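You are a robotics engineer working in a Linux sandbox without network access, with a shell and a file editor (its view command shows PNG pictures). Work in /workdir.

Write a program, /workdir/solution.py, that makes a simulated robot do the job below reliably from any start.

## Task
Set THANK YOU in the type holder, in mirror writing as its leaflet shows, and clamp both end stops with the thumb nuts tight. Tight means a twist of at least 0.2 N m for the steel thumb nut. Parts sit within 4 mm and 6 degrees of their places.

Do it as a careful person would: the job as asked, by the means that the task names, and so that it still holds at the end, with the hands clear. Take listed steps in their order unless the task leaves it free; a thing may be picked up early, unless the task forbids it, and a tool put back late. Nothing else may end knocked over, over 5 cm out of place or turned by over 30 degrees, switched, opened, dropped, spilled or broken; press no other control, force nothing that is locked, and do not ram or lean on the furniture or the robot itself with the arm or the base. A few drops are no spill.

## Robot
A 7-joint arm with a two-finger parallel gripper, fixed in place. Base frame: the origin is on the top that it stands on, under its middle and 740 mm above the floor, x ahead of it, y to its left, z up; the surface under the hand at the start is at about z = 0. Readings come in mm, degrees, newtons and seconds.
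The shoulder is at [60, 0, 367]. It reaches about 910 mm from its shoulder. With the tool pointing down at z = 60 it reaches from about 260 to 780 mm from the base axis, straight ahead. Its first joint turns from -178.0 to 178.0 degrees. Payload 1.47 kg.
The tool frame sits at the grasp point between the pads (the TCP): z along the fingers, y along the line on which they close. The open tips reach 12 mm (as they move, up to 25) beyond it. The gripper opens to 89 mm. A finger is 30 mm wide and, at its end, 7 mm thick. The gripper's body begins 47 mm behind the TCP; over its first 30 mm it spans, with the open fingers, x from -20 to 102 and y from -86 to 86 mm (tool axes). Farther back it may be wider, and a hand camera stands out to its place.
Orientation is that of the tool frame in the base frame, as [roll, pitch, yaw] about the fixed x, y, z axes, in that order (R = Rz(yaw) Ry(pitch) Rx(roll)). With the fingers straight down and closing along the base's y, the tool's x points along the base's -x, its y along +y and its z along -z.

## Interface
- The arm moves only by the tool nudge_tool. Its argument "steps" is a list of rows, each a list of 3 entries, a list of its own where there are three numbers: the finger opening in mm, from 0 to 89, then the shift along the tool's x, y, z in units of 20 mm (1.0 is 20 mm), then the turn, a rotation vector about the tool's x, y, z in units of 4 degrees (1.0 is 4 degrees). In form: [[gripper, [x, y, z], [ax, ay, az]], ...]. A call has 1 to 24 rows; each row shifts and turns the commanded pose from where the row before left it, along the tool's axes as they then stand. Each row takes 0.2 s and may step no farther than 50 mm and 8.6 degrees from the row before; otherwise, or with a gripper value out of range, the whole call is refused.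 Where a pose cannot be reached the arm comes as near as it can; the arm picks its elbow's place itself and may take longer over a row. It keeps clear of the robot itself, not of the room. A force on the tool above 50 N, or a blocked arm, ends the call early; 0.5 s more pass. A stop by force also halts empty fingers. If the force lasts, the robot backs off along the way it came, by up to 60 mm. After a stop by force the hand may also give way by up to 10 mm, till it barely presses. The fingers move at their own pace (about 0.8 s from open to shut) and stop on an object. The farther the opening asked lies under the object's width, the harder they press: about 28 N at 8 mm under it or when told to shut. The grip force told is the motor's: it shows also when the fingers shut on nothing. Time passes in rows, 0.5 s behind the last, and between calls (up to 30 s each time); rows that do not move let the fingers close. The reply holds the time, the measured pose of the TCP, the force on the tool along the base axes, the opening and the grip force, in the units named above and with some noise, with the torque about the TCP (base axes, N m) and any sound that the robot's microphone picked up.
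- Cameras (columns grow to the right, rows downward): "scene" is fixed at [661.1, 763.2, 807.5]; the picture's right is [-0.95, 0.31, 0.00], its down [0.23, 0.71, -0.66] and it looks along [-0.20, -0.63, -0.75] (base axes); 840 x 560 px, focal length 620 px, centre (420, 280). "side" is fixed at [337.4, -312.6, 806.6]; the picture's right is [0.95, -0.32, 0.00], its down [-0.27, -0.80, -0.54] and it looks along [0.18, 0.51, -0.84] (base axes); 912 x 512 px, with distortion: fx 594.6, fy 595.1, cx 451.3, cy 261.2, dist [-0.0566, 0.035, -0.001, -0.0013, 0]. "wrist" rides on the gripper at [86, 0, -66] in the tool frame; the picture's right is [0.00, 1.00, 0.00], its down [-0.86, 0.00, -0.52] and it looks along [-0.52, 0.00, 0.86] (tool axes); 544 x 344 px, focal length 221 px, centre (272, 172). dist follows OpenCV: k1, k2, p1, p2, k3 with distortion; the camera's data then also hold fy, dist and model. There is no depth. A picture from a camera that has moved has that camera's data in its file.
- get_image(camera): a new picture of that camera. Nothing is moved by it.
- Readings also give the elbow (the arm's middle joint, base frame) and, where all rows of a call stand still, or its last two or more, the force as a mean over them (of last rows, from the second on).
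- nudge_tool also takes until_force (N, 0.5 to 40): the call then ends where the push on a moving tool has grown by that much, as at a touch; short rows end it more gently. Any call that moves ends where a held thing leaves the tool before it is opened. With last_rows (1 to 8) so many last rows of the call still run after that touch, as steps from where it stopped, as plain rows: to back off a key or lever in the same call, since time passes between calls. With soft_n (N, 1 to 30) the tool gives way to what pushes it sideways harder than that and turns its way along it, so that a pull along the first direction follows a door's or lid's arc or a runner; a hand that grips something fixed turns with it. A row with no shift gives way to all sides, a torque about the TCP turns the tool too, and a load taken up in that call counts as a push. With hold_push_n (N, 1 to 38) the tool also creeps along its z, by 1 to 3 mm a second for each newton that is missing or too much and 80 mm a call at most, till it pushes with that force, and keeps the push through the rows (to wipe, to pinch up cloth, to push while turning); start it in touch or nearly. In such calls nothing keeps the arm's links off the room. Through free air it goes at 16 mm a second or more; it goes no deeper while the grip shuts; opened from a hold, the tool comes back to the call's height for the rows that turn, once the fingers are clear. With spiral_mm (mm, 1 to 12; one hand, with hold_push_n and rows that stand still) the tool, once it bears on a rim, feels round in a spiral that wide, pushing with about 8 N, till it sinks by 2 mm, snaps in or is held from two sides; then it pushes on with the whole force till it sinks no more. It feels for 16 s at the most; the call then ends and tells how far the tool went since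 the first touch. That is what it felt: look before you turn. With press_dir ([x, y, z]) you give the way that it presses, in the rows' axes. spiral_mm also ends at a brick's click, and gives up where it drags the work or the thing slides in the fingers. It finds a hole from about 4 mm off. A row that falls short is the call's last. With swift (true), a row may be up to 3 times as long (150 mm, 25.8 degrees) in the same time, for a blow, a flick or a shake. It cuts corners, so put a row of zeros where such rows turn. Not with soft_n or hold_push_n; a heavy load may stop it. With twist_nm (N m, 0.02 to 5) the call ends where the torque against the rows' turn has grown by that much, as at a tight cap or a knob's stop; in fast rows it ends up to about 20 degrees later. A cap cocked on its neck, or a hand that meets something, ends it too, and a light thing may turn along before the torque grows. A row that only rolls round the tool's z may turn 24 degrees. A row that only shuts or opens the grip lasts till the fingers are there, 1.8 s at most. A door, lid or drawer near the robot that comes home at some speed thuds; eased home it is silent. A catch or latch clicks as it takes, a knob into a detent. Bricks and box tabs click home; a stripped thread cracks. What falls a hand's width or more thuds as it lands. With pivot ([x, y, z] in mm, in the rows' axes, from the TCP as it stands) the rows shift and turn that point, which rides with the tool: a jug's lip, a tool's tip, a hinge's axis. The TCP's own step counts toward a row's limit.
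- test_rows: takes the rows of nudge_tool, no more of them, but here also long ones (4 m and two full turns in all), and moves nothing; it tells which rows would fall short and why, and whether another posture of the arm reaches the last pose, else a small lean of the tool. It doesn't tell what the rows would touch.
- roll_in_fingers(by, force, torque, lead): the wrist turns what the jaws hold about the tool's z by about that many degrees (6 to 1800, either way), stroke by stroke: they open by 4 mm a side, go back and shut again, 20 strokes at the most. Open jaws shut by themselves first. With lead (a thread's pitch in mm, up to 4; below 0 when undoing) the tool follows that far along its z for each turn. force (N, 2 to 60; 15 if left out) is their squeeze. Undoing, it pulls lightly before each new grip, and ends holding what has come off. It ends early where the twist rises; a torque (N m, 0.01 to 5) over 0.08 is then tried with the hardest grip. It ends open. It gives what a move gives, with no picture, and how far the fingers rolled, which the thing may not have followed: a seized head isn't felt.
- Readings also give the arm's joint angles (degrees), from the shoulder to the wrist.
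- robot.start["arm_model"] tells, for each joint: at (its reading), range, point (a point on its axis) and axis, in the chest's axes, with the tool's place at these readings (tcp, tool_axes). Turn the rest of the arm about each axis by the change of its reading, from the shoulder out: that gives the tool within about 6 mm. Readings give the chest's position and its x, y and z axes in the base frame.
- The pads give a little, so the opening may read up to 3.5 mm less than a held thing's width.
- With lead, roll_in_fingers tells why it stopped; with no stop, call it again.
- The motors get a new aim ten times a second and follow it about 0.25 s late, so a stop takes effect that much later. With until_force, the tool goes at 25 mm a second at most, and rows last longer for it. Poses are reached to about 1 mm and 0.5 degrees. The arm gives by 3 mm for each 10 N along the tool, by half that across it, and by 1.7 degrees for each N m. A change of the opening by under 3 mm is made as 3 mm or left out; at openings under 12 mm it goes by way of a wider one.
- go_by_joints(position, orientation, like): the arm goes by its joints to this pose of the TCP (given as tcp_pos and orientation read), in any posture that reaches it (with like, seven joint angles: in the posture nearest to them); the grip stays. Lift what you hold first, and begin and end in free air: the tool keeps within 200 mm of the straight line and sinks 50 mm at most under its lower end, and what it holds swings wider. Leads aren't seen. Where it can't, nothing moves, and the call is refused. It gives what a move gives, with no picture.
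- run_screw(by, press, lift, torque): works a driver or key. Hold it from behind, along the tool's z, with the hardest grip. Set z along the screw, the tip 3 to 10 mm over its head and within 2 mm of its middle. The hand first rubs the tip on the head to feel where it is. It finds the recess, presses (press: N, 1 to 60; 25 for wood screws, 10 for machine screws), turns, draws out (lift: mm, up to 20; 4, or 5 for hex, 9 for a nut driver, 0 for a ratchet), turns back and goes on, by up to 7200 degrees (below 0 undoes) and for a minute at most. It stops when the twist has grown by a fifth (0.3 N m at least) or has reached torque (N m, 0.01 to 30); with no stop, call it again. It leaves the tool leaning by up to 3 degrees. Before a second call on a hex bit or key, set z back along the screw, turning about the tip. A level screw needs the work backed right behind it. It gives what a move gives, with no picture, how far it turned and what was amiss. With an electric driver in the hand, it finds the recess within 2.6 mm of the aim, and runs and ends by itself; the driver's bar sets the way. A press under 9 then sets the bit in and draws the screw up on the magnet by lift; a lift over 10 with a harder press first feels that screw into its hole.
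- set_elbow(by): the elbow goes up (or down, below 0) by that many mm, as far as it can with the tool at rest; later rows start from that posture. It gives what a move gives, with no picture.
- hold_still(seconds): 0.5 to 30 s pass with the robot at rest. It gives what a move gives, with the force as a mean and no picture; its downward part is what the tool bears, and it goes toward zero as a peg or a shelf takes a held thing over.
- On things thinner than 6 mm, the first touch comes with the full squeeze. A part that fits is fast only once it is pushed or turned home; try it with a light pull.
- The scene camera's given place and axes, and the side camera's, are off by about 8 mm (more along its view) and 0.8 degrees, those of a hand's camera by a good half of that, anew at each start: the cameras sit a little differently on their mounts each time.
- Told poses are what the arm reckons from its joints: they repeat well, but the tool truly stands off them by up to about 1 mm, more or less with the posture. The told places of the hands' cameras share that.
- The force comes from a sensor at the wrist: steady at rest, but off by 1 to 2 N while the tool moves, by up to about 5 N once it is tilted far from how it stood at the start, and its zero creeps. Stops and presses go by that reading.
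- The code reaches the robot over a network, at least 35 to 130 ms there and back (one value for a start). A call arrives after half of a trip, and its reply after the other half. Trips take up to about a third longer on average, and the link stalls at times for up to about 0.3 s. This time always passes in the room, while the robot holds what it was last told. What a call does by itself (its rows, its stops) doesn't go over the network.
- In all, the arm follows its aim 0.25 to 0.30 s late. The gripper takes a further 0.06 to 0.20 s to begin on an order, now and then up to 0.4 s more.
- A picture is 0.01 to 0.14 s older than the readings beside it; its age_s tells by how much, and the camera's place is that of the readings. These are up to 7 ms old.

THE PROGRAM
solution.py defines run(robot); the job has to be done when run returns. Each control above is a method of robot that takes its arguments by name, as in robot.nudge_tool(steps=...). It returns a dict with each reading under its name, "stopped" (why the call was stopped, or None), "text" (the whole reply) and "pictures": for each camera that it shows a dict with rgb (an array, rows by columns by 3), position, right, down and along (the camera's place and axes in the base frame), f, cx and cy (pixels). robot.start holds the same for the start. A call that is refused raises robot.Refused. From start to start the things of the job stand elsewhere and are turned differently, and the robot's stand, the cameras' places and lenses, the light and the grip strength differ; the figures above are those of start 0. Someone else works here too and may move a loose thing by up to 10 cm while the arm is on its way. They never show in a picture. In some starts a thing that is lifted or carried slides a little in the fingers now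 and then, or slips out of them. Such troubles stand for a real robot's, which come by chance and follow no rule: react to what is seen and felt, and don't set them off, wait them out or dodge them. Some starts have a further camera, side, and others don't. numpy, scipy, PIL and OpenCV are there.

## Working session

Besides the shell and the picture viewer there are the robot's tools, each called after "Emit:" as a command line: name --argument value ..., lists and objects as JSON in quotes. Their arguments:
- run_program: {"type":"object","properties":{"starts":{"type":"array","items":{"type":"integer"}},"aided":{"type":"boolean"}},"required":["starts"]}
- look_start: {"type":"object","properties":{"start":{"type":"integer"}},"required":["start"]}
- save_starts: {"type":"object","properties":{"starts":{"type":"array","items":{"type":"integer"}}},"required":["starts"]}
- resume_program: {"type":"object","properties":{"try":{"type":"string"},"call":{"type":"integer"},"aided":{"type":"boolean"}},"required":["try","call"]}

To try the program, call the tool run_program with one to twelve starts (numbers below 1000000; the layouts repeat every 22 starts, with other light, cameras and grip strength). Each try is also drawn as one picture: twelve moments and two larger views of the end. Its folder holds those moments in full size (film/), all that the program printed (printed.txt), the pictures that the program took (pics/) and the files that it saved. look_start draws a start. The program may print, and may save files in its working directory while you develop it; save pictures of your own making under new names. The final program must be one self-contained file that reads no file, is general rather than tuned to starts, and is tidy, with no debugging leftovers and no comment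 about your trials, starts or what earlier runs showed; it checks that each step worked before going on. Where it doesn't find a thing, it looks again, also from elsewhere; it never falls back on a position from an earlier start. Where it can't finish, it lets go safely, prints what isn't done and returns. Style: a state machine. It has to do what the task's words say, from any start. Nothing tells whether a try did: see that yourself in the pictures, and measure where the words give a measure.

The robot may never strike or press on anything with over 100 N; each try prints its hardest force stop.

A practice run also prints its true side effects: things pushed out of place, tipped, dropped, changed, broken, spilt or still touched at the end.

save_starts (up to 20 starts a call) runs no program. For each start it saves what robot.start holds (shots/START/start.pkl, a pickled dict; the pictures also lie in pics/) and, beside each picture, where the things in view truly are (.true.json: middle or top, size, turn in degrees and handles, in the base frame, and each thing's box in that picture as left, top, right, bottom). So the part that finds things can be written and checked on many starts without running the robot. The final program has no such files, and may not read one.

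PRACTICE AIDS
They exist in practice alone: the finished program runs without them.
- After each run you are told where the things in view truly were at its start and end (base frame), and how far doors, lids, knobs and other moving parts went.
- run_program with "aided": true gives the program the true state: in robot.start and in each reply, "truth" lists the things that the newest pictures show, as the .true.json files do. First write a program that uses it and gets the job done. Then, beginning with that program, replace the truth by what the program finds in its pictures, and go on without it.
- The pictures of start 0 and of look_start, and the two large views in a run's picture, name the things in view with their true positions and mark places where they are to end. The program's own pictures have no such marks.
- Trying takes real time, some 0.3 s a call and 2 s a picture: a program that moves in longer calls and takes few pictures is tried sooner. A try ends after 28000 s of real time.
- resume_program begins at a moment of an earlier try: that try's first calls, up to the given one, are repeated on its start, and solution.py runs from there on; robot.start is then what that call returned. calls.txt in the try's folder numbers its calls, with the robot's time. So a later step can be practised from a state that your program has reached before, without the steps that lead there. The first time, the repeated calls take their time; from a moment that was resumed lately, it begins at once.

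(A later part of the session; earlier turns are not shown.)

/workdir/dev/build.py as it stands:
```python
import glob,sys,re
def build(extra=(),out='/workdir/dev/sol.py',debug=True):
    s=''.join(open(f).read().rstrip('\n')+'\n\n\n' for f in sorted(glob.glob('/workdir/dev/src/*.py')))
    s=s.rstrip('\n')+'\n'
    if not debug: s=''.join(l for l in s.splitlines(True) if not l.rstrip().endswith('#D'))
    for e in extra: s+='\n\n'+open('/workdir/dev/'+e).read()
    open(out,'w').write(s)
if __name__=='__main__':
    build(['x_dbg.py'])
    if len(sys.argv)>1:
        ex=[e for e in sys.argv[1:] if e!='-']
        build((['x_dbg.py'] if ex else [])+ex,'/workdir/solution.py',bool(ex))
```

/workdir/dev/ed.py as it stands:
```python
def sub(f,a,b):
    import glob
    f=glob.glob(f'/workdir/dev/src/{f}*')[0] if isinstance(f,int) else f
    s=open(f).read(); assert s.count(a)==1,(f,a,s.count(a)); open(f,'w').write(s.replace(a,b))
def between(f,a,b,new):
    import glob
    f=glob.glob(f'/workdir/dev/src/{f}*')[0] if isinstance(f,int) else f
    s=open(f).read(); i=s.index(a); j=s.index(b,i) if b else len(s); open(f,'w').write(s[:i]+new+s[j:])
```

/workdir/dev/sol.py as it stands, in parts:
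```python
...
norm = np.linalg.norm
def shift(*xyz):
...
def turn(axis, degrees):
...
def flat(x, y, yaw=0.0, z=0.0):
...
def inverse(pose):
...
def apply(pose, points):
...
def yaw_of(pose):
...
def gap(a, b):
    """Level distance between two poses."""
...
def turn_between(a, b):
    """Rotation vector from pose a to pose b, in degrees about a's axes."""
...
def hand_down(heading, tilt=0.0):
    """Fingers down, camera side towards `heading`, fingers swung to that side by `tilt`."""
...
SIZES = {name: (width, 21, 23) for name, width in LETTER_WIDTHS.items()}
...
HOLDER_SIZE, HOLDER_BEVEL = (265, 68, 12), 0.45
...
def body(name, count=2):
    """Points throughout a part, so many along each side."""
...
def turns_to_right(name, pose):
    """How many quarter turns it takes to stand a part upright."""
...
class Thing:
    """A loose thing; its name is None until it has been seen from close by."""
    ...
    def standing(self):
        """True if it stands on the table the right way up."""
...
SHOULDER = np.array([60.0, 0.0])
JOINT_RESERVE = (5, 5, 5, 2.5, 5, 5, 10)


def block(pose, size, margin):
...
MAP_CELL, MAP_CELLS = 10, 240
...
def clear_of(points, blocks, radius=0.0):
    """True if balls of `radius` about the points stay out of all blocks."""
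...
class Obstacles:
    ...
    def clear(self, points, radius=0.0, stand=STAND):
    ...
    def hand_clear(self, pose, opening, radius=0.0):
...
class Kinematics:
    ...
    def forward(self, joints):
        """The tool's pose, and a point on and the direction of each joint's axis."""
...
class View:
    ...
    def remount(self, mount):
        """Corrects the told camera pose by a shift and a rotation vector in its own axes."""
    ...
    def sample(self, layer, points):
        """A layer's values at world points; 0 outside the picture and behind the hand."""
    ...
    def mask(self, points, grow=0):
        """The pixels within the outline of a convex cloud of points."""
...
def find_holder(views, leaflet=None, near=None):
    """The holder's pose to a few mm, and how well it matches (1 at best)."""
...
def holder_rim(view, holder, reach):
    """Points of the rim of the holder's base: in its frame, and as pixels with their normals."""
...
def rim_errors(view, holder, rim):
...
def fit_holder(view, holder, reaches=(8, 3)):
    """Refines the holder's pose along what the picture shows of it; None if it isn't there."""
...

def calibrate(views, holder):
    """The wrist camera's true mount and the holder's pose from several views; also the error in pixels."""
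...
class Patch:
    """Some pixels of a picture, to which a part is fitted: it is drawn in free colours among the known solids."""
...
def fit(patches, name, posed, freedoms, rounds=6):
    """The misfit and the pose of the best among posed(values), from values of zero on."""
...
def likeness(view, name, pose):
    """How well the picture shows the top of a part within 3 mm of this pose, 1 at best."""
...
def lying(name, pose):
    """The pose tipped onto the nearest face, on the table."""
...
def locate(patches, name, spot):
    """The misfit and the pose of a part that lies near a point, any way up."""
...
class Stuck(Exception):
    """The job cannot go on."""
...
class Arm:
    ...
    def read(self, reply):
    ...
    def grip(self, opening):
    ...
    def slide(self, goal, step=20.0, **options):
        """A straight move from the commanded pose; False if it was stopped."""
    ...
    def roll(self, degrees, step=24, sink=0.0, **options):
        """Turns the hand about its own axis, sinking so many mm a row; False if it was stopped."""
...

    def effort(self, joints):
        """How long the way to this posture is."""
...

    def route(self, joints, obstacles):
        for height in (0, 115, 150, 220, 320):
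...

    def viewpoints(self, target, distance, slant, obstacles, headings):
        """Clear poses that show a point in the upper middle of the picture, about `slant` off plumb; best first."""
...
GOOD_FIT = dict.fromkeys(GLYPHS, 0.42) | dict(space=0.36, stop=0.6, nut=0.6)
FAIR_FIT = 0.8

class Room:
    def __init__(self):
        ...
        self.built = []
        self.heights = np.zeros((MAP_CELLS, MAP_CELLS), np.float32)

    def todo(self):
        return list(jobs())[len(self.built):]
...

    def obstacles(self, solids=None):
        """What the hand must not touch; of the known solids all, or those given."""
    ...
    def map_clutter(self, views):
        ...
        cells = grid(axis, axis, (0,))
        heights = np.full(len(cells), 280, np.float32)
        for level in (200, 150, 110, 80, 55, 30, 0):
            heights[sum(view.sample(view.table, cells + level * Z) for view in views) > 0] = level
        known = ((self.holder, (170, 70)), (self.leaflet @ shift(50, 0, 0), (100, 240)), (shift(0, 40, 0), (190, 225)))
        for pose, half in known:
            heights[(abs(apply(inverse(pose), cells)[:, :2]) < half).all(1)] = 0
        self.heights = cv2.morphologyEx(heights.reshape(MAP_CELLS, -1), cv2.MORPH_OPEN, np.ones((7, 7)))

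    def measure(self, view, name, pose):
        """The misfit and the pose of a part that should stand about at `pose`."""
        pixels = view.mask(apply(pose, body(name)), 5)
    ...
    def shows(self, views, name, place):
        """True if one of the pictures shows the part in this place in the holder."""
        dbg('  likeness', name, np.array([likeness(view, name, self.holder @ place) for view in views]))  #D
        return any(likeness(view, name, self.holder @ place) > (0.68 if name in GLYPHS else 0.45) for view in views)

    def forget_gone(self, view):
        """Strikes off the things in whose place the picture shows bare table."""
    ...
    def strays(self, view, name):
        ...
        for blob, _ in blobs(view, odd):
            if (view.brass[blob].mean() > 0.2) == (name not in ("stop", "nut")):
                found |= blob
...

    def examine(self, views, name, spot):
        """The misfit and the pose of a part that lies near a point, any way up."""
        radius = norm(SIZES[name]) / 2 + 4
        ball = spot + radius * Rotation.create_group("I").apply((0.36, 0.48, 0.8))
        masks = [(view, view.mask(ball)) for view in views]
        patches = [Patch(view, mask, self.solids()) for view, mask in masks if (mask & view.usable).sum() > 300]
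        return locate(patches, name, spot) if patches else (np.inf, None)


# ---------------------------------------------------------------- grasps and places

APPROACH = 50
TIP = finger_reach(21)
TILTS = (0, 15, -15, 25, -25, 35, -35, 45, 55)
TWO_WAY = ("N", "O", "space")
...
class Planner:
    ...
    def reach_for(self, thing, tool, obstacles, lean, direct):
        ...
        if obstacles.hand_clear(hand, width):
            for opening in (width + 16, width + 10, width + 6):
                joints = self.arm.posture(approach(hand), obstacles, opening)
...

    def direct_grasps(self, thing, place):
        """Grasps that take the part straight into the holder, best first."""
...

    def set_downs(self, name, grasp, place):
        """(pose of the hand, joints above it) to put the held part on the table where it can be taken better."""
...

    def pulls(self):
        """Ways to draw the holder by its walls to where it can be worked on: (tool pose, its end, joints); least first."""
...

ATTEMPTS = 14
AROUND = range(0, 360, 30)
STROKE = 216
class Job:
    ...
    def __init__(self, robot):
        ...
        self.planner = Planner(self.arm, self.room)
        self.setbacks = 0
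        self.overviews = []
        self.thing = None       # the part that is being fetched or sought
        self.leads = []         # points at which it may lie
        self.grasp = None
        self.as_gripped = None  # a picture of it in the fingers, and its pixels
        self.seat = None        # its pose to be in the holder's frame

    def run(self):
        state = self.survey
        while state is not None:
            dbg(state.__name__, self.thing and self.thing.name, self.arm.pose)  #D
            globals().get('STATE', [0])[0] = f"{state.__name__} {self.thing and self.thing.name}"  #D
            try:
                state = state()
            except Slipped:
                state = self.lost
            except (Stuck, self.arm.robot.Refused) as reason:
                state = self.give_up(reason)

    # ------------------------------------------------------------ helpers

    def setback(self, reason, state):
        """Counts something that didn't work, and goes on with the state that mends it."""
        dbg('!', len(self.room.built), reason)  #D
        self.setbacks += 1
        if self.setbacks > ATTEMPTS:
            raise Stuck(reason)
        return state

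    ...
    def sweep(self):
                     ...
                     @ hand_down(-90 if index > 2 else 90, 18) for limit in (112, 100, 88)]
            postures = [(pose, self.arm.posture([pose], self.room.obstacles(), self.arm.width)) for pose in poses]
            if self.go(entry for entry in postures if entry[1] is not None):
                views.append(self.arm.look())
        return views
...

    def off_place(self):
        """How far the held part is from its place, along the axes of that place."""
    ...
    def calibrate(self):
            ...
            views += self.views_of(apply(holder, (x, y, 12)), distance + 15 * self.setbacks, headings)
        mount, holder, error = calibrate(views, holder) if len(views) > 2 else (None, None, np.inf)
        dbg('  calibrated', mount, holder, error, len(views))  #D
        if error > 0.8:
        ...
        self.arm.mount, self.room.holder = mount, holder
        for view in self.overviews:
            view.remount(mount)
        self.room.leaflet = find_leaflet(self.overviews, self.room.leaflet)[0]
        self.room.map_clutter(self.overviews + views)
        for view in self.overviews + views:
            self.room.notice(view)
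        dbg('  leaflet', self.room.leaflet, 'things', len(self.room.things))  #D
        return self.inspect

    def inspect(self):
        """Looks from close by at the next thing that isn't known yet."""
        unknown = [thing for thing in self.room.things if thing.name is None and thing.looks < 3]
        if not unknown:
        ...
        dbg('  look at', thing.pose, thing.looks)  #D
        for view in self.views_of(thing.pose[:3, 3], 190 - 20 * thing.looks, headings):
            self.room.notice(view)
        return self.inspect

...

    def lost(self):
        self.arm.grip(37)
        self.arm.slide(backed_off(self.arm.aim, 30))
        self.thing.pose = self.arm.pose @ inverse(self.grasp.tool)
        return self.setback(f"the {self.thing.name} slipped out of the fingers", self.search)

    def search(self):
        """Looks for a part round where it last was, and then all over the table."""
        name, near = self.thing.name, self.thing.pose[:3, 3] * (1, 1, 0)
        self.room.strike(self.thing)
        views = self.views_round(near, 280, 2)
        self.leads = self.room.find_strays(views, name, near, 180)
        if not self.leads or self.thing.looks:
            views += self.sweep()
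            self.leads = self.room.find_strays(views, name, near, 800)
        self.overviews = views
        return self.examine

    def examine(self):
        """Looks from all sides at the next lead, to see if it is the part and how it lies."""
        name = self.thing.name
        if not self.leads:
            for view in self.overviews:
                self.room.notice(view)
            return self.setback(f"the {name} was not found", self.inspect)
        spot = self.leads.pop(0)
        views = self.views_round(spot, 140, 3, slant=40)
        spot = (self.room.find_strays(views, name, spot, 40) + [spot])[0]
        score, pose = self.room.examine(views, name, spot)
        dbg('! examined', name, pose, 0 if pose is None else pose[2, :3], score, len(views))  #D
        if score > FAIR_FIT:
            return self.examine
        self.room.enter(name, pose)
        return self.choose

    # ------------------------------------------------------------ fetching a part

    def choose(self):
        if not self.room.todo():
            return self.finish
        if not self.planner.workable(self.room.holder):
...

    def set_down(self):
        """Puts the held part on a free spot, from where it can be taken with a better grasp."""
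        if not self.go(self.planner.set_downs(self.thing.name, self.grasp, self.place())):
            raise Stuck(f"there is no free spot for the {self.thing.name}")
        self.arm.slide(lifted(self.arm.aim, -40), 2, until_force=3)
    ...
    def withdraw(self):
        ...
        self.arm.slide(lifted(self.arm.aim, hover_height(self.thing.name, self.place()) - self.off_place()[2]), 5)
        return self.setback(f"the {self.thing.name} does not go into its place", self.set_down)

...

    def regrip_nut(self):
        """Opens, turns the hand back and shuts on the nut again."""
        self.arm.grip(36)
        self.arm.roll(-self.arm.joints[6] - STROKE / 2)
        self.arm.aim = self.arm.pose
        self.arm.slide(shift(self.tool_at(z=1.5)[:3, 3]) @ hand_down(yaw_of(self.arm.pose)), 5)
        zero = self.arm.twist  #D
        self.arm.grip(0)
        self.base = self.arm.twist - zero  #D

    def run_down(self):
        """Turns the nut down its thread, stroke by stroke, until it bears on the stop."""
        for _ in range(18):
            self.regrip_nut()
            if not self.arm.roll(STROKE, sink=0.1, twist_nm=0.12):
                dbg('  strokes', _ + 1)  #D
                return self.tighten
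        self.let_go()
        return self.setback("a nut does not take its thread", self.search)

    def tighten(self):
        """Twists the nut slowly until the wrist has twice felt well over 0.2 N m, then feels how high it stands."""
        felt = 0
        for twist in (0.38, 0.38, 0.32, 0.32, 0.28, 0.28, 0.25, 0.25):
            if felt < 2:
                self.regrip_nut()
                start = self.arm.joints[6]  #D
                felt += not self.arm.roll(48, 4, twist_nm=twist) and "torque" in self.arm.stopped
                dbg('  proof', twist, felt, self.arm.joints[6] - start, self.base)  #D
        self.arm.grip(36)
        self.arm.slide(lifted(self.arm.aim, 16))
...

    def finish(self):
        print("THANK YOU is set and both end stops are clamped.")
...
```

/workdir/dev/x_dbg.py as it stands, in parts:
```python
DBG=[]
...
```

```bash
cd /workdir/dev; python3 - <<'E'
from ed import *
# calibration
between(45,'def calibrate(views, holder):',None,'''def calibrate(views, overviews, holder):
    """The wrist camera's true mount and the holder's pose from near and far views; also the error in pixels."""
    rims = {view: holder_rim(view, find_holder([view], near=holder)[0], 16) for view in views}

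    def errors(values):
        for view in views + overviews:
            view.remount(values[:6])
        pose = holder @ flat(*values[6:9])
        return np.concatenate([rim_errors(view, pose, rim) + values[9] for view, rim in rims.items()]
                              + [values * (0.02, 0.02, 0.02, 0.3, 0.3, 0.3, 0, 0, 0, 1)])

    values = np.zeros(10)
    for reach, more in ((8, []), (5, []), (5, overviews), (3, overviews), (3, overviews), (3, overviews)):
        values = least_squares(errors, values, loss="soft_l1", f_scale=0.4).x
        errors(values)
        rims = {view: holder_rim(view, holder @ flat(*values[6:9]), reach) for view in views + more}
    values = least_squares(errors, values, loss="soft_l1", f_scale=0.4).x
    fewest = min(len(rims[view][0]) for view in views)
    error = np.percentile(abs(errors(values)), 75) if fewest > 25 else np.inf
    return values[:6], holder @ flat(*values[6:9]), error
''')
sub(80,'''        mount, holder, error = calibrate(views, holder) if len(views) > 2 else (None, None, np.inf)
''','''        mount, holder, error = calibrate(views, self.overviews, holder) if len(views) > 2 else (None, None, np.inf)
''')
sub(80,'''        for view in self.overviews:
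            view.remount(mount)
''','')
sub(80,'''        for view in self.overviews + views:
            self.room.notice(view)
        dbg('  leaflet', self.room.leaflet, 'things', len(self.room.things))  #D
        return self.inspect
''','''        self.overviews += views
        return self.inspect
''')
sub(80,'''        unknown = [thing for''','''        while self.overviews:
            self.room.notice(self.overviews.pop(0))
        unknown = [thing for''')
sub(80,'''        for view in self.views_of(thing.pose[:3, 3], 190 - 20 * thing.looks, headings):
            self.room.notice(view)
''','''        self.overviews = self.views_of(thing.pose[:3, 3], 190 - 20 * thing.looks, headings)
''')
sub(80,"        self.overviews = []\n","        self.overviews = []     # pictures that have not yet been gone through for loose things\n")
# routes
between(60,'    def route(self, joints, obstacles):','    def viewpoints(','''    def route(self, joints, height, unfolded, obstacles):
        """Stops along a clear way at this height at least, if need be by way of an unfolded arm."""
        vias = [self.raised(self.joints, height, obstacles), self.raised(joints, height, obstacles)]
        if vias[0] is None or vias[1] is None:
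            return None
        if unfolded:
            vias[1:1] = [np.r_[via[0], UNFOLDED, via[6]] for via in vias]
        stops = [self.joints, *vias, joints]
        legs = [self.leg(a, b, obstacles) for a, b in zip(stops, stops[1:]) if a is not b]
        return sum(legs, []) if all(legs) else None

    def go_by_joints(self, pose, joints):
        angles = Rotation.from_matrix(pose[:3, :3]).as_euler("xyz", degrees=True)
        self.read(self.robot.go_by_joints(position=pose[:3, 3].tolist(), orientation=angles.tolist(),
                                          like=joints.tolist()))
        self.aim = self.pose.copy()
        if not self.stopped:
            self.aim[:3, 3] = pose[:3, 3]
        return not self.stopped

    def travel(self, goal, joints, obstacles):
        """Goes to a pose in the given posture by the lowest clear way; False if it didn't get there."""
        for unfolded in (False, True):
            routes = (self.route(joints, height, unfolded, obstacles) for height in (0, 115, 150, 220, 320)[unfolded:])
            stops = next(filter(None, routes), None)
            if stops:
                poses = [self.kinematics.forward(stop)[0] for stop in stops[:-1]] + [goal]
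                with contextlib.suppress(self.robot.Refused):
                    return all(map(self.go_by_joints, poses, stops))
        return False

''')
sub(30,"JOINT_RESERVE = (5, 5, 5, 2.5, 5, 5, 10)\n","JOINT_RESERVE = (5, 5, 5, 2.5, 5, 5, 10)\nUNFOLDED = (-8, 0, 122, 0, 55)  # joints 2 to 6 of a posture that is far from all limits\n")
# room
sub(65,"FAIR_FIT = 0.8","FAIR_FIT = 0.75")
sub(65,'''        self.heights = np.zeros((MAP_CELLS, MAP_CELLS), np.float32)
''','''        self.heights = np.zeros((MAP_CELLS, MAP_CELLS), np.float32)
        self.bounds = np.full(MAP_CELLS ** 2, 280, np.float32)
''')
between(65,"        heights = np.full(len(cells), 280","    def measure(",'''        for level in (200, 150, 110, 80, 55, 30, 0):
            through = sum(view.sample(view.table, cells + level * Z) for view in views) > 0
            self.bounds[through] = np.minimum(self.bounds[through], level)
        known = ((self.holder, (170, 70)), (self.leaflet @ shift(50, 0, 0), (100, 240)), (shift(0, 40, 0), (190, 225)))
        for pose, half in known:
            self.bounds[(abs(apply(inverse(pose), cells)[:, :2]) < half).all(1)] = 0
        self.heights = cv2.morphologyEx(self.bounds.reshape(MAP_CELLS, -1), cv2.MORPH_OPEN, np.ones((7, 7)))

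''')
sub(65,'''    def obstacles(self, solids=None):''','''    def over_holder(self, pose, margin=0):
        return (abs((inverse(self.holder) @ pose)[:2, 3]) < np.array(HOLDER_SIZE[:2]) / 2 + margin).all()

    def obstacles(self, solids=None):''')
sub(65,"(view.brass[blob].mean() > 0.2) == ","(view.brass[blob].mean() > 0.06) == ")
between(65,"    def examine(self, views, name, spot):",None,'''    def examine(self, views, name, spot):
        """The pose of a part that lies near a point, any way up; None if the pictures don't show one that could lie so."""
        radius = norm(SIZES[name]) / 2 + 4
        ball = spot + radius * Rotation.create_group("I").apply((0.36, 0.48, 0.8))
        masks = [(view, view.mask(ball)) for view in views]
        patches = [Patch(view, mask, self.solids()) for view, mask in masks if (mask & view.usable).sum() > 300]
        score, pose = locate(patches, name, spot) if patches else (np.inf, None)
        dbg('! examined', name, pose, 0 if pose is None else pose[2, :3], score, len(views))  #D
        if score > FAIR_FIT:
            return None
        points = apply(pose, body(name, 5))
        propped = not clear_of(points, self.obstacles().blocks, 4)
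        return pose if propped or np.allclose(pose, lying(name, pose), atol=0.1) else None
''')
# plans
between(70,"            for opening in (width + 16","    def direct_grasps",'''            for play, spare in ((16, 5), (10, 3), (6, 0)):
                if obstacles.hand_clear(hand, width + play + spare):
                    joints = self.arm.posture(approach(hand), obstacles, width + play)
                    if joints is not None:
                        return Grasp(tool, width + play, joints, lean, direct)
        return None

''')
between(70,"    def set_downs(self","    def pulls(",'''    def set_downs(self, name, grasp, place=None):
        """(pose of the hand, joints) above spots for the held part, from which it can go straight to `place`."""
        obstacles, heading = self.room.obstacles(), yaw_of(self.arm.pose)
        level, released = (on_table(name, grasp.tool, lean) for lean in (grasp.lean, release_tilt(grasp.lean)))
        choosy = place is not None and turns_to_right(name, level) == 0
        spots = itertools.chain(*(itertools.islice(self.free_spots(self.arm.pose, room), 0, 180, 3) for room in (55, 38)))
        for spot in spots:
            for spin in (0, 30, -30, 60, -60, 90, -90, 135, -135, 180):
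                there = flat(*spot[:2], heading + spin)
                hand = lifted(there @ released @ grasp.tool, 3)
                joints = self.arm.posture([lifted(hand, 32), *approach(hand)[::-1]], obstacles, self.arm.width + 10)
                if joints is not None and joints[3] < 152 and abs(joints[6]) < 150 and (
                        not choosy or self.direct_grasps(Thing(name, there @ level), place)):
                    yield lifted(hand, 32), joints
                    break

''')
# job
sub(80,"ATTEMPTS = 14\n","SETBACKS_PER_PART, SETBACKS_IN_ALL = 20, 120\n")
sub(80,"        self.setbacks = 0\n        self.overviews","        self.setbacks = self.all_setbacks = 0\n        self.misses = 0         # grasps of this part that came to nothing\n        self.doubt = False      # whether what has been set needs looking over\n        self.overviews")
sub(80,'''        self.setbacks += 1
        if self.setbacks > ATTEMPTS:
''','''        self.setbacks += 1
        self.all_setbacks += 1
        if self.setbacks > SETBACKS_PER_PART or self.all_setbacks > SETBACKS_IN_ALL:
''')
between(80,"    def lost(self):","    def set_down(self):",'''    def lost(self):
        self.arm.grip(37)
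        self.arm.slide(backed_off(self.arm.aim, 30))
        self.thing.pose = self.arm.pose @ inverse(self.grasp.tool)
        self.doubt = True
        return self.setback(f"the {self.thing.name} slipped out of the fingers", self.search)

    def search(self):
        """Looks for a part round where it last was, and then all over the table."""
        name, near = self.thing.name, self.thing.pose[:3, 3] * (1, 1, 0)
        self.room.strike(self.thing)
        self.overviews = self.views_round(near, 280, 2)
        self.leads = self.room.find_strays(self.overviews, name, near, 180)
        if not self.leads or self.thing.looks:
            self.overviews += self.sweep()
            self.room.map_clutter(self.overviews)
            self.leads = self.room.find_strays(self.overviews, name, near, 800)
        if name == "nut" and (self.thing.looks or self.room.over_holder(self.thing.pose)):
            # Steel doesn't stand out on the holder, so there it is sought by its shape alone.
            stud = self.room.holder @ self.place()
            self.leads += list(apply(stud, [(0, 0, 5), (-24, 0, 5), (-8, 24, -8), (-8, -24, -8)]))
        return self.examine

    def examine(self):
        """Looks from all sides at the next lead, to see if it is the part and how it lies."""
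        name = self.thing.name
        if not self.leads:
            return self.setback(f"the {name} was not found", self.inspect)
        lead = self.leads.pop(0)
        views = self.views_round(lead, 140, 3, slant=40)
        for spot in self.room.find_strays(views, name, lead, 40)[:1] + [lead]:
            pose = self.room.examine(views, name, spot)
            if pose is None:
                continue
            if name == "nut" and gap(pose, self.room.holder @ self.place()) < 3 and abs(pose[2, 2]) > 0.97:
                return self.run_down
            self.room.enter(name, pose)
            return self.inspect
        return self.examine

    # ------------------------------------------------------------ fetching a part

    def choose(self):
        """Picks what is to be done next."""
        needed = [name for name, _ in self.room.todo()]
        in_the_way = [thing for thing in self.room.things if thing.name in needed and self.room.over_holder(thing.pose)]
        if in_the_way:
            # The highest first, and of those in the channel the last of the line.
            self.thing = max(in_the_way, key=lambda thing: (inverse(self.room.holder) @ thing.pose)[:3, 3] @ (-1, 0, 30))
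            return self.approach
        known = [thing for thing in self.room.things if [thing.name] == needed[:1]]
        if needed and not known:
            self.thing = Thing(needed[0], self.room.holder)
            self.thing.looks = 1
            return self.search
        if self.doubt:
            return self.review
        if not needed:
            return self.finish
        if not self.planner.workable(self.room.holder):
            return self.make_room
        self.thing = min(known, key=lambda thing: (thing.standing(), gap(thing.pose, self.arm.pose)))
        return self.approach

    def approach(self):
        """Brings the open hand before the part, and measures where that is now."""
        thing, passed_over = self.thing, self.misses // 2
        grasps = itertools.chain(self.planner.direct_grasps(thing, self.place()), self.planner.fetching_grasps(thing))
        for self.grasp in itertools.islice(grasps, passed_over, passed_over + 6):
            if abs(self.grasp.opening - self.arm.opening) > 1:
                self.arm.grip(self.grasp.opening)
            if self.go([(backed_off(thing.pose @ self.grasp.tool, APPROACH), self.grasp.joints)]):
                break
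        else:
            self.misses = 0
            return self.setback(f"the {thing.name} cannot be reached", self.search)
        view, before = self.arm.look(), thing.pose
        score, pose = self.room.measure(view, thing.name, before)
        dbg('  measured', score, inverse(before) @ pose, self.grasp.direct, self.grasp.opening, self.grasp.lean)  #D
        if score > (GOOD_FIT[thing.name] if thing.standing() else FAIR_FIT):
            self.misses += 1
            return self.setback(f"the {thing.name} is no longer where it was seen", self.search)
        thing.pose = pose
        if gap(before, pose) > 3 or norm(turn_between(before, pose)) > 6:
            self.misses += 1
            return self.setback(f"the {thing.name} has moved", self.approach)
        return self.take

    def miss(self, reason, state):
        """Lets go of a grasp that came to nothing."""
        self.misses += 1
        self.arm.grip(self.grasp.opening)
        self.arm.slide(backed_off(self.thing.pose @ self.grasp.tool, APPROACH))
        return self.setback(reason, state)

    def take(self):
        """Grips the part, measures how it sits in the fingers, and lifts it."""
        name, hand = self.thing.name, self.thing.pose @ self.grasp.tool
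        self.arm.slide(backed_off(hand, 30))
        if not self.arm.slide(hand, 4, until_force=6):
            return self.miss(f"the fingers met something beside the {name}", self.search)
        self.arm.grip(0)
        if self.arm.width < 10:
            return self.miss(f"the fingers shut on nothing in place of the {name}", self.search)
        tool = self.grasp.tool @ shift(0, 0, (inverse(hand) @ self.arm.pose)[2, 3])
        if self.grasp.direct:
            view, held = self.arm.look(), self.arm.pose @ inverse(tool)
            patch = Patch(view, view.mask(apply(held, body(name)), 4), self.room.solids(but=self.thing.pose))
            score, pose = fit([patch], name, lambda v: self.arm.pose @ shift(v[0], v[1], 0) @ inverse(tool), 2)
            thinner = width_across(name, tool) - self.arm.width
            dbg('  gripped', thinner, score, (inverse(self.arm.pose) @ pose)[:3, 3] - inverse(tool)[:3, 3])  #D
            if abs(thinner) > 2.5 or gap(held, pose) > 2.5 or score > FAIR_FIT:
                return self.miss(f"the {name} does not sit right in the fingers", self.approach)
            tool = inverse(pose) @ self.arm.pose
            self.as_gripped = view, view.mask(apply(pose, body(name)), 1)
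        self.grasp = self.grasp._replace(tool=tool)
        self.room.strike(self.thing)
        self.misses, self.arm.load = 0, apply(inverse(tool), body(name))
        self.arm.slide(lifted(hand, 45), 12)
        return self.carry if self.grasp.direct else self.setback(f"the {name} lies awkwardly", self.set_down)

''')
sub(80,'''        if not self.go(self.planner.set_downs(self.thing.name, self.grasp, self.place())):
            raise''','''        if not any(self.go(self.planner.set_downs(self.thing.name, self.grasp, place)) for place in (self.place(), None)):
            raise''')
sub(80,"self.planner.set_downs(self.thing.name, self.grasp, self.place()))\n                self.arm.slide","self.planner.set_downs(self.thing.name, self.grasp))\n                self.arm.slide")
sub(80,'''        return self.setback(f"the {self.thing.name} does not go into''','''        self.doubt = True
        return self.setback(f"the {self.thing.name} does not go into''')
between(80,"    def regrip_nut(self):","        self.arm.grip(36)\n        self.arm.slide(lifted(self.arm.aim, 16))",'''    def regrip_nut(self):
        """Opens, turns the hand back and shuts on the nut again; gives the twist that the grip alone makes."""
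        self.arm.grip(36)
        self.arm.roll(-self.arm.joints[6] - STROKE / 2)
        self.arm.aim = self.arm.pose
        self.arm.slide(self.nut_grip(), 5)
        zero = self.arm.twist
        self.arm.grip(0)
        return self.arm.twist - zero

    def run_down(self):
        """Turns the nut down its thread, stroke by stroke, until it bears on the stop."""
        for _ in range(18):
            self.regrip_nut()
            if not self.arm.roll(STROKE, sink=0.1, twist_nm=0.12):
                dbg('  strokes', _ + 1)  #D
                return self.tighten
        self.let_go()
        return self.setback("a nut does not take its thread", self.search)

    def tighten(self):
        """Twists the nut slowly until the wrist has twice felt well over 0.2 N m, then feels how high it stands."""
        felt = 0
        for twist in (0.4, 0.4, 0.33, 0.33, 0.29, 0.29, 0.26, 0.26, 0.23, 0.23, 0.23):
            if felt < 2:
                more = max(twist - self.regrip_nut(), 0.1)
                start = self.arm.joints[6]  #D
                felt += not self.arm.roll(48, 4, twist_nm=more) and "torque" in self.arm.stopped
                dbg('  proof', twist, felt, self.arm.joints[6] - start, more)  #D
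''')
sub(80,'''    def off_place(self):''','''    def nut_grip(self):
        """The tool's pose, at its present heading, for turning the nut on its stud."""
        place = self.room.holder @ self.place()
        return shift(lifted(place @ setting_grasps("nut")[0], 1.5)[:3, 3]) @ hand_down(yaw_of(self.arm.pose))

    def off_place(self):''')
sub(80,'''            if name == "nut" and gap(pose, self.room.holder @ self.place()) < 3 and abs(pose[2, 2]) > 0.97:
                return self.run_down
''','''            if name == "nut" and gap(pose, self.room.holder @ self.place()) < 3 and abs(pose[2, 2]) > 0.97:
                return self.return_to_nut
''')
sub(80,'''    def regrip_nut(self):''','''    def return_to_nut(self):
        """Goes to a nut that sits on its stud already."""
        self.arm.grip(36)
        above, obstacles = lifted(self.nut_grip(), 30), self.room.obstacles()
        poses = (above @ turn(Z, angle) for angle in (0, 180))
        if not self.go(self.arm.reachable(poses, obstacles)):
            raise Stuck("there is no way to a nut on its stud")
        if not self.arm.slide(self.nut_grip(), 3, until_force=6):
            self.arm.slide(lifted(self.arm.aim, APPROACH))
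            return self.setback("the fingers met something beside a nut", self.search)
        return self.run_down

    def regrip_nut(self):''')
sub(60,'''    def effort(self, joints):''','''    def reachable(self, poses, obstacles):
        """(pose, joints) for those of these poses that can be reached and are clear."""
        postures = ((pose, self.posture([pose], obstacles, self.width)) for pose in poses)
        return (entry for entry in postures if entry[1] is not None)

    def effort(self, joints):''')
sub(80,'''            postures = [(pose, self.arm.posture([pose], self.room.obstacles(), self.arm.width)) for pose in poses]
            if self.go(entry for entry in postures if entry[1] is not None):
''','''            if self.go(self.arm.reachable(poses, self.room.obstacles())):
''')
between(80,"        self.setbacks = 0\n        return self.review if","    def finish(self):",'''        self.setbacks = 0
        self.doubt |= name == "U" or not self.room.todo()
        return self.choose

    def review(self):
        """Looks over all that is set; what is out of place is to be done again, with all that came after it."""
        self.doubt, built = False, self.room.built
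        sides = (yaw_of(self.room.holder) + side + np.array([0, 25, -25, 55, -55]) for side in (90, 270))
        views = self.views_of(apply(self.room.holder, 40 * Z), 170, *sides) if built else []
        if not views:
            return self.choose
        holder = fit_holder(views[-1], self.room.holder)
        if holder is None or gap(holder, self.room.holder) > 1.5:
            self.measure_holder()
        offsets = [self.room.offset_of(views, *part) for part in built]
        dbg('  review', len(views), offsets)  #D
        good = next((index for index, offset in enumerate(offsets) if offset != 0), len(built))
        if good == len(built):
            return self.choose
        self.room.built, reason = built[:good], f"the {built[good][0]} has left its place"
        if built[-1][0] == "nut":
            raise Stuck(reason)
        for (name, place), offset in zip(built[good:], offsets[good:]):
            if offset is not None:
                self.room.enter(name, self.room.holder @ place @ shift(offset, 0, 0))
        self.setbacks = 0
        return self.setback(reason, self.choose)

''')
sub(65,'''        dbg('  likeness', name, np.array([likeness(view, name, self.holder @ place) for view in views]))  #D
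''','')
sub(65,'''    def forget_gone(self, view):''','''    def offset_of(self, views, name, place):
        """How far along the channel from its place a part stands, in steps of 5 mm; None if it isn't seen there."""
        offsets = (0,) if name in ("stop", "nut") else sorted(range(-25, 26, 5), key=abs)
        return next((x for x in offsets if self.shows(views, name, place @ shift(x, 0, 0))), None)

    def forget_gone(self, view):''')
E
python3 build.py x_tap.py; python3 -m pyflakes sol.py 2>&1 | head; grep -n "self.base" src/*.py
```

```text
python3.13: No module named pyflakes
```

Emit:
run_program --starts '[45,47,50,51,55,56,57,58]' --aided true

```text
start 45: the program ran to its end; ended at 927 s after 585 calls; force stops 0; side effects: none; picture: runs/033_start45/film.png
truly, at the start (base frame, mm): type holder middle [198.0, 399.0, 19.0], turned 159.0 degrees; letter t type middle [243.0, 769.0, 12.0], turned 120.0 degrees; letter h type middle [317.0, 259.0, 12.0], turned -16.0 degrees; letter a type middle [282.0, 521.0, 12.0], turned 146.0 degrees; letter n type middle [343.0, 120.0, 12.0], turned 137.0 degrees; letter k type middle [176.0, 513.0, 12.0], turned -74.0 degrees; brass space middle [250.0, 221.0, 10.0], turned 172.0 degrees; letter y type middle [88.0, 519.0, 12.0], turned 141.0 degrees; letter o type middle [235.0, 144.0, 12.0], turned 4.0 degrees; letter u type middle [275.0, 670.0, 12.0], turned -103.0 degrees; black end stop middle [163.0, 730.0, 8.0], turned -119.0 degrees; black end stop middle [165.0, 150.0, 8.0], turned -132.0 degrees; steel thumb nut middle [382.0, 706.0, 7.0], turned 70.0 degrees; steel thumb nut middle [426.0, 110.0, 7.0], turned 57.0 degrees; letter v type middle [200.0, 90.0, 12.0],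 turned -90.0 degrees
truly, at the end (base frame, mm): type holder middle [198.0, 398.0, 19.0], turned 159.0 degrees; letter t type middle [134.0, 424.0, 32.0], turned 159.0 degrees; letter h type middle [149.0, 417.0, 32.0], turned 159.0 degrees; letter a type middle [165.0, 411.0, 32.0], turned 159.0 degrees; letter n type middle [181.0, 405.0, 32.0], turned -21.0 degrees; letter k type middle [198.0, 398.0, 32.0], turned 158.0 degrees; brass space middle [212.0, 393.0, 30.0], turned -22.0 degrees; letter y type middle [227.0, 387.0, 32.0], turned 158.0 degrees; letter o type middle [244.0, 381.0, 32.0], turned -21.0 degrees; letter u type middle [260.0, 374.0, 32.0], turned 159.0 degrees; black end stop middle [293.0, 361.0, 19.0], turned -21.0 degrees; black end stop middle [102.0, 436.0, 19.0], turned 159.0 degrees; steel thumb nut middle [305.0, 356.0, 33.0], turned -56.0 degrees; steel thumb nut middle [91.0, 440.0, 33.0], turned -127.0 degrees; letter e type middle [270.0, 615.0, 12.0], turned -87.0 degrees; letter v type middle [200.0, 90.0, 12.0], turned -90.0 degrees
Not done: stop, stop, nut, nut; the stop has left its place.
8 U has slid in fingers; 8 U slipped out of fingers; 12 nut slipped out of fingers; GIVE UP stop has left its place

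start 47: the program ran to its end; ended at 867 s after 580 calls; force stops 0; side effects: none; picture: runs/033_start47/film.png
truly, at the start (base frame, mm): type holder middle [190.0, 350.0, 19.0], turned -90.0 degrees; letter t type middle [91.0, 392.0, 12.0], turned 174.0 degrees; letter h type middle [101.0, 249.0, 12.0], turned -169.0 degrees; letter a type middle [250.0, 566.0, 12.0], turned 126.0 degrees; letter n type middle [298.0, 36.0, 12.0], turned 110.0 degrees; letter k type middle [321.0, 598.0, 12.0], turned 60.0 degrees; brass space middle [411.0, 37.0, 10.0], turned 2.0 degrees; letter y type middle [69.0, 749.0, 12.0], turned 32.0 degrees; letter o type middle [274.0, 128.0, 12.0], turned -160.0 degrees; letter u type middle [274.0, 676.0, 12.0], turned -91.0 degrees; black end stop middle [291.0, 467.0, 8.0], turned -61.0 degrees; black end stop middle [226.0, 95.0, 8.0], turned -79.0 degrees; steel thumb nut middle [392.0, 717.0, 7.0], turned 36.0 degrees; steel thumb nut middle [317.0, 245.0, 7.0], turned -17.0 degrees; letter v type middle [150.0, 90.0, 12.0], turned -90.0 degrees; letter e type middle [220.0, 615.0, 12.0], turned -87.0 degrees
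truly, at the end (base frame, mm): type holder middle [205.0, 349.0, 19.0], turned -85.0 degrees; letter t type middle [199.0, 417.0, 32.0], turned 94.0 degrees; letter h type middle [200.0, 401.0, 32.0], turned 94.0 degrees; letter a type middle [202.0, 384.0, 32.0], turned 94.0 degrees; letter n type middle [204.0, 366.0, 32.0], turned 94.0 degrees; letter k type middle [205.0, 350.0, 32.0], turned 94.0 degrees; brass space middle [206.0, 334.0, 30.0], turned 95.0 degrees; letter y type middle [208.0, 318.0, 32.0], turned 95.0 degrees; letter o type middle [209.0, 300.0, 32.0], turned -85.0 degrees; letter u type middle [211.0, 281.0, 32.0], turned 94.0 degrees; black end stop middle [197.0, 451.0, 19.0], turned 94.0 degrees; black end stop middle [214.0, 247.0, 19.0], turned -86.0 degrees; steel thumb nut middle [215.0, 234.0, 33.0], turned 113.0 degrees; steel thumb nut middle [195.0, 463.0, 33.0], turned 131.0 degrees; letter v type middle [150.0, 90.0, 12.0], turned -90.0 degrees; type leaflet middle [498.0, 330.0, 133.0], turned -92.0 degrees
THANK YOU is set and both end stops are clamped.
0 holder stands in way of

start 50: the program ran to its end; ended at 1666 s after 1007 calls; force stops 0; side effects: none; picture: runs/033_start50/film.png
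truly, at the start (base frame, mm): type holder middle [88.0, 366.0, 19.0], turned -6.0 degrees; letter t type middle [133.0, 495.0, 12.0], turned 78.0 degrees; letter h type middle [389.0, 132.0, 12.0], turned -27.0 degrees; letter a type middle [195.0, 475.0, 12.0], turned 45.0 degrees; letter n type middle [224.0, 171.0, 12.0], turned 114.0 degrees; letter k type middle [215.0, 724.0, 12.0], turned -132.0 degrees; brass space middle [137.0, 224.0, 10.0], turned 123.0 degrees; letter y type middle [347.0, 494.0, 12.0], turned 65.0 degrees; letter o type middle [298.0, 379.0, 12.0], turned -35.0 degrees; letter u type middle [26.0, 665.0, 12.0], turned 110.0 degrees; black end stop middle [276.0, 589.0, 8.0], turned -103.0 degrees; black end stop middle [334.0, 285.0, 8.0], turned 145.0 degrees; steel thumb nut middle [102.0, 636.0, 7.0], turned -122.0 degrees; steel thumb nut middle [243.0, 225.0, 7.0], turned 112.0 degrees; letter e type middle [220.0, 665.0, 12.0], turned -87.0 degrees
truly, at the end (base frame, mm): type holder middle [88.0, 366.0, 19.0], turned -6.0 degrees; letter t type middle [21.0, 374.0, 32.0], turned 174.0 degrees; letter h type middle [37.0, 371.0, 32.0], turned 174.0 degrees; letter a type middle [54.0, 370.0, 32.0], turned 174.0 degrees; letter n type middle [71.0, 368.0, 32.0], turned -6.0 degrees; letter k type middle [88.0, 366.0, 32.0], turned 174.0 degrees; brass space middle [104.0, 364.0, 30.0], turned 174.0 degrees; letter y type middle [119.0, 363.0, 32.0], turned 174.0 degrees; letter o type middle [137.0, 361.0, 32.0], turned 174.0 degrees; letter u type middle [154.0, 358.0, 32.0], turned 174.0 degrees; black end stop middle [276.0, 592.0, 8.0], turned -104.0 degrees; black end stop middle [-14.0, 378.0, 20.0], turned 174.0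 degrees; steel thumb nut middle [102.0, 636.0, 7.0], turned -122.0 degrees; steel thumb nut middle [243.0, 225.0, 7.0], turned 112.0 degrees; pick-off comb middle [365.0, -207.0, 21.0], turned -77.0 degrees; steel metering roller middle [295.0, -225.0, 27.0], turned -167.0 degrees
Not done: T, H, A, N, K, space, Y, O, U, stop, stop, nut, nut; the T was not found.
not found; 0 T was not found; 0 T was not found; 0 T was not found; 0 T was not found; 0 T was not found; 0 T was not found; 0 T was not found; 0 T was not found; 0 T was not found; 0 T was not found; 0 T was not found; 0 T was not found; 0 T was not found; 0 T was not found; GIVE UP T was not found

start 51: the program ran to its end; ended at 1089 s after 674 calls; force stops 0; side effects: none; picture: runs/033_start51/film.png
truly, at the start (base frame, mm): type holder middle [108.0, 438.0, 19.0], turned -80.0 degrees; letter t type middle [354.0, 493.0, 12.0], turned 135.0 degrees; letter h type middle [376.0, 3.0, 12.0], turned -12.0 degrees; letter a type middle [412.0, 149.0, 12.0], turned -45.0 degrees; letter n type middle [286.0, 4.0, 12.0], turned -168.0 degrees; letter k type middle [454.0, 571.0, 12.0], turned 82.0 degrees; brass space middle [253.0, 234.0, 10.0], turned 121.0 degrees; letter y type middle [272.0, 702.0, 12.0], turned 108.0 degrees; letter o type middle [358.0, 73.0, 12.0], turned 167.0 degrees; letter u type middle [258.0, 315.0, 12.0], turned 35.0 degrees; black end stop middle [371.0, 309.0, 8.0], turned 170.0 degrees; black end stop middle [300.0, 68.0, 8.0], turned 78.0 degrees; steel thumb nut middle [309.0, 389.0, 7.0], turned 111.0 degrees; steel thumb nut middle [404.0, -122.0, 7.0], turned 180.0 degrees
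truly, at the end (base frame, mm): type holder middle [108.0, 438.0, 19.0], turned -80.0 degrees; letter t type middle [97.0, 503.0, 32.0], turned 100.0 degrees; letter h type middle [100.0, 487.0, 32.0], turned 100.0 degrees; letter a type middle [103.0, 470.0, 32.0], turned 100.0 degrees; letter n type middle [106.0, 453.0, 32.0], turned 100.0 degrees; letter k type middle [108.0, 436.0, 32.0], turned 100.0 degrees; brass space middle [111.0, 421.0, 30.0], turned 100.0 degrees; letter y type middle [114.0, 406.0, 32.0], turned 100.0 degrees; letter o type middle [117.0, 388.0, 32.0], turned -80.0 degrees; letter u type middle [120.0, 371.0, 32.0], turned 100.0 degrees; black end stop middle [91.0, 540.0, 20.0], turned 100.0 degrees; black end stop middle [0.0, 526.0, 8.0], turned 101.0 degrees; steel thumb nut middle [309.0, 389.0, 7.0], turned 111.0 degrees; steel thumb nut middle [404.0, -122.0, 7.0], turned 180.0 degrees; letter e type middle [270.0, 515.0, 12.0], turned -87.0 degrees
Not done: T, H, A, N, K, space, Y, O, U, stop, stop, nut, nut; the holder stands where the hand cannot work on it.
top has left its place; 9 stop does not go into its place; 9 stop does not go into its place; 0 T has left its place; 0 T was not found; 0 T was not found; 0 T was not found; 0 T was not found; 0 T was not found; 0 T was not found; 0 T was not found; 0 T was not found; GIVE UP holder stands where ha

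start 55: the program ran to its end; ended at 459 s after 355 calls; force stops 0; side effects: none; picture: runs/033_start55/film.png
truly, at the start (base frame, mm): type holder middle [346.0, 78.0, 19.0], turned -135.0 degrees; letter t type middle [529.0, 194.0, 12.0], turned 170.0 degrees; letter h type middle [160.0, -47.0, 12.0], turned 134.0 degrees; letter a type middle [582.0, 153.0, 12.0], turned 30.0 degrees; letter n type middle [333.0, -201.0, 12.0], turned 86.0 degrees; letter k type middle [527.0, 334.0, 12.0], turned -24.0 degrees; brass space middle [208.0, 76.0, 10.0], turned -134.0 degrees; letter y type middle [496.0, 299.0, 12.0], turned 4.0 degrees; letter o type middle [419.0, 39.0, 12.0], turned 125.0 degrees; letter u type middle [499.0, 79.0, 12.0], turned -58.0 degrees; black end stop middle [655.0, 268.0, 8.0], turned 142.0 degrees; black end stop middle [369.0, -142.0, 8.0], turned 30.0 degrees; steel thumb nut middle [411.0, 314.0, 7.0], turned 117.0 degrees; steel thumb nut middle [343.0, -53.0, 7.0], turned 162.0 degrees; letter e type middle [555.0, 244.0, 12.0], turned -132.0 degrees
truly, at the end (base frame, mm): type holder middle [359.0, 66.0, 19.0], turned -130.0 degrees; letter t type middle [403.0, 118.0, 32.0], turned 50.0 degrees; letter h type middle [389.0, 101.0, 32.0], turned 50.0 degrees; letter a type middle [328.0, 248.0, 12.0], turned -10.0 degrees; letter n type middle [333.0, -201.0, 12.0], turned 86.0 degrees; letter k type middle [527.0, 334.0, 12.0], turned -24.0 degrees; brass space middle [208.0, 76.0, 10.0], turned -134.0 degrees; letter y type middle [496.0, 299.0, 12.0], turned 4.0 degrees; letter o type middle [419.0, 39.0, 12.0], turned 125.0 degrees; letter u type middle [499.0, 79.0, 12.0], turned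 -58.0 degrees; black end stop middle [655.0, 268.0, 8.0], turned 142.0 degrees; black end stop middle [369.0, -142.0, 8.0], turned 30.0 degrees; steel thumb nut middle [411.0, 314.0, 7.0], turned 117.0 degrees; steel thumb nut middle [343.0, -53.0, 7.0], turned 162.0 degrees; letter e type middle [555.0, 244.0, 12.0], turned -132.0 degrees; letter v type middle [134.0, -78.0, 12.0], turned -135.0 degrees
Not done: A, N, K, space, Y, O, U, stop, stop, nut, nut; the holder is not where it was.
lder is not where it was; 2 holder is not where it was; 2 holder is not where it was; 2 holder is not where it was; 2 holder is not where it was; 2 holder is not where it was; 2 holder is not where it was; 2 holder is not where it was; 2 holder is not where it was; GIVE UP holder is not where it was

start 56: the program ran to its end; ended at 749 s after 522 calls; force stops 0; side effects: none; picture: runs/033_start56/film.png
truly, at the start (base frame, mm): type holder middle [240.0, 300.0, 19.0], turned -90.0 degrees; letter t type middle [99.0, 537.0, 12.0], turned 74.0 degrees; letter h type middle [384.0, 248.0, 12.0], turned -131.0 degrees; letter a type middle [338.0, 528.0, 12.0], turned -50.0 degrees; letter n type middle [346.0, -69.0, 12.0], turned -74.0 degrees; letter k type middle [111.0, 662.0, 12.0], turned 119.0 degrees; brass space middle [525.0, 89.0, 10.0], turned -46.0 degrees; letter y type middle [101.0, 585.0, 12.0], turned 66.0 degrees; letter o type middle [331.0, 6.0, 12.0], turned -57.0 degrees; letter u type middle [72.0, 453.0, 12.0], turned -56.0 degrees; black end stop middle [394.0, 335.0, 8.0], turned -138.0 degrees; black end stop middle [325.0, 302.0, 8.0], turned 45.0 degrees; steel thumb nut middle [423.0, 397.0, 7.0], turned -78.0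 degrees; steel thumb nut middle [135.0, 252.0, 7.0], turned 137.0 degrees; type leaflet middle [564.0, 374.0, 133.0], turned -87.0 degrees; letter e type middle [270.0, 565.0, 12.0], turned -87.0 degrees
truly, at the end (base frame, mm): type holder middle [240.0, 300.0, 19.0], turned -90.0 degrees; letter t type middle [240.0, 368.0, 32.0], turned 90.0 degrees; letter h type middle [240.0, 351.0, 32.0], turned 90.0 degrees; letter a type middle [240.0, 334.0, 32.0], turned 90.0 degrees; letter n type middle [240.0, 317.0, 32.0], turned 90.0 degrees; letter k type middle [240.0, 300.0, 32.0], turned 90.0 degrees; brass space middle [240.0, 284.0, 30.0], turned -90.0 degrees; letter y type middle [240.0, 268.0, 32.0], turned 90.0 degrees; letter o type middle [240.0, 251.0, 32.0], turned -90.0 degrees; letter u type middle [240.0, 232.0, 32.0], turned 90.0 degrees; black end stop middle [240.0, 198.0, 19.0], turned -90.0 degrees; black end stop middle [240.0, 403.0, 19.0], turned 90.0 degrees; steel thumb nut middle [240.0, 185.0, 33.0], turned -149.0 degrees; steel thumb nut middle [240.0, 415.0, 33.0], turned 140.0 degrees; letter v type middle [200.0, 40.0, 12.0], turned -90.0 degrees; letter e type middle [270.0, 565.0, 12.0], turned -87.0 degrees
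THANK YOU is set and both end stops are clamped.
7 O slipped out of fingers; 11 nut does not sit right in f; 11 nut does not sit right in f; 11 nut does not sit right in f; 11 nut does not sit right in f

start 57: the program ran to its end; ended at 844 s after 586 calls; force stops 0; side effects: none; picture: runs/033_start57/film.png
truly, at the start (base frame, mm): type holder middle [176.0, 327.0, 19.0], turned -169.0 degrees; letter t type middle [313.0, 595.0, 12.0], turned 11.0 degrees; letter h type middle [339.0, 240.0, 12.0], turned -94.0 degrees; letter a type middle [410.0, 501.0, 12.0], turned -53.0 degrees; letter n type middle [311.0, -15.0, 12.0], turned -28.0 degrees; letter k type middle [222.0, 481.0, 12.0], turned -18.0 degrees; brass space middle [380.0, 182.0, 10.0], turned 128.0 degrees; letter y type middle [430.0, 597.0, 12.0], turned 45.0 degrees; letter o type middle [259.0, 17.0, 12.0], turned 168.0 degrees; letter u type middle [207.0, 656.0, 12.0], turned 119.0 degrees; black end stop middle [148.0, 471.0, 8.0], turned 23.0 degrees; black end stop middle [271.0, 172.0, 8.0], turned -21.0 degrees; steel thumb nut middle [285.0, 707.0, 7.0], turned -165.0 degrees; steel thumb nut middle [412.0, 133.0, 7.0], turned 58.0 degrees; letter e type middle [270.0, 565.0, 12.0], turned -87.0 degrees
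truly, at the end (base frame, mm): type holder middle [176.0, 327.0, 19.0], turned -169.0 degrees; letter t type middle [243.0, 339.0, 32.0], turned 11.0 degrees; letter h type middle [227.0, 336.0, 32.0], turned 11.0 degrees; letter a type middle [210.0, 333.0, 32.0], turned 11.0 degrees; letter n type middle [193.0, 330.0, 32.0], turned -169.0 degrees; letter k type middle [176.0, 327.0, 32.0], turned 11.0 degrees; brass space middle [161.0, 323.0, 30.0], turned -169.0 degrees; letter y type middle [145.0, 321.0, 32.0], turned 11.0 degrees; letter o type middle [128.0, 317.0, 32.0], turned 11.0 degrees; letter u type middle [111.0, 314.0, 32.0], turned 11.0 degrees; black end stop middle [277.0, 346.0, 19.0], turned 11.0 degrees; black end stop middle [76.0, 307.0, 19.0], turned -168.0 degrees; steel thumb nut middle [64.0, 305.0, 33.0], turned 151.0 degrees; steel thumb nut middle [289.0, 348.0, 33.0], turned -60.0 degrees; letter e type middle [270.0, 565.0, 12.0], turned -87.0 degrees; letter v type middle [200.0, 40.0, 12.0], turned -90.0 degrees
Not done: stop, nut, nut; the stop has left its place.
2 A slipped out of fingers; 7 O has slid in fingers; 7 O has slid in fingers; 7 O has slid in fingers; 9 stop slipped out of fingers; GIVE UP stop has left its place

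start 58: the program ran to its end; ended at 886 s after 587 calls; force stops 0; side effects: none; picture: runs/033_start58/film.png
truly, at the start (base frame, mm): type holder middle [189.0, 282.0, 19.0], turned 148.0 degrees; letter t type middle [276.0, 453.0, 12.0], turned -115.0 degrees; letter h type middle [198.0, 134.0, 12.0], turned 123.0 degrees; letter a type middle [96.0, 516.0, 12.0], turned -98.0 degrees; letter n type middle [362.0, 176.0, 12.0], turned 121.0 degrees; letter k type middle [189.0, 532.0, 12.0], turned -69.0 degrees; brass space middle [462.0, -39.0, 10.0], turned -50.0 degrees; letter y type middle [372.0, 399.0, 12.0], turned -22.0 degrees; letter o type middle [281.0, 13.0, 12.0], turned 111.0 degrees; letter u type middle [207.0, 668.0, 12.0], turned -150.0 degrees; black end stop middle [339.0, 583.0, 8.0], turned 50.0 degrees; black end stop middle [266.0, 121.0, 8.0], turned -102.0 degrees; steel thumb nut middle [192.0, 622.0, 7.0], turned -151.0 degrees; steel thumb nut middle [337.0, -65.0, 7.0], turned -90.0 degrees; letter e type middle [270.0, 515.0, 12.0], turned -87.0 degrees
truly, at the end (base frame, mm): type holder middle [189.0, 282.0, 19.0], turned 148.0 degrees; letter t type middle [131.0, 318.0, 32.0], turned 148.0 degrees; letter h type middle [145.0, 309.0, 32.0], turned 148.0 degrees; letter a type middle [160.0, 300.0, 32.0], turned 148.0 degrees; letter n type middle [174.0, 290.0, 32.0], turned -32.0 degrees; letter k type middle [189.0, 282.0, 32.0], turned 148.0 degrees; brass space middle [202.0, 273.0, 30.0], turned 148.0 degrees; letter y type middle [215.0, 265.0, 32.0], turned 148.0 degrees; letter o type middle [230.0, 255.0, 32.0], turned -32.0 degrees; letter u type middle [246.0, 245.0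, 32.0], turned 148.0 degrees; black end stop middle [275.0, 226.0, 19.0], turned -32.0 degrees; black end stop middle [103.0, 336.0, 19.0], turned 148.0 degrees; steel thumb nut middle [286.0, 220.0, 33.0], turned -14.0 degrees; steel thumb nut middle [92.0, 343.0, 33.0], turned 138.0 degrees; letter v type middle [200.0, -10.0, 12.0], turned -90.0 degrees; letter e type middle [270.0, 515.0, 12.0], turned -87.0 degrees
Not done: stop, stop, nut, nut; the stop has left its place.
0 T is no longer where it was seen; 2 A slipped out of fingers; 4 K slipped out of fingers; GIVE UP stop has left its place
```

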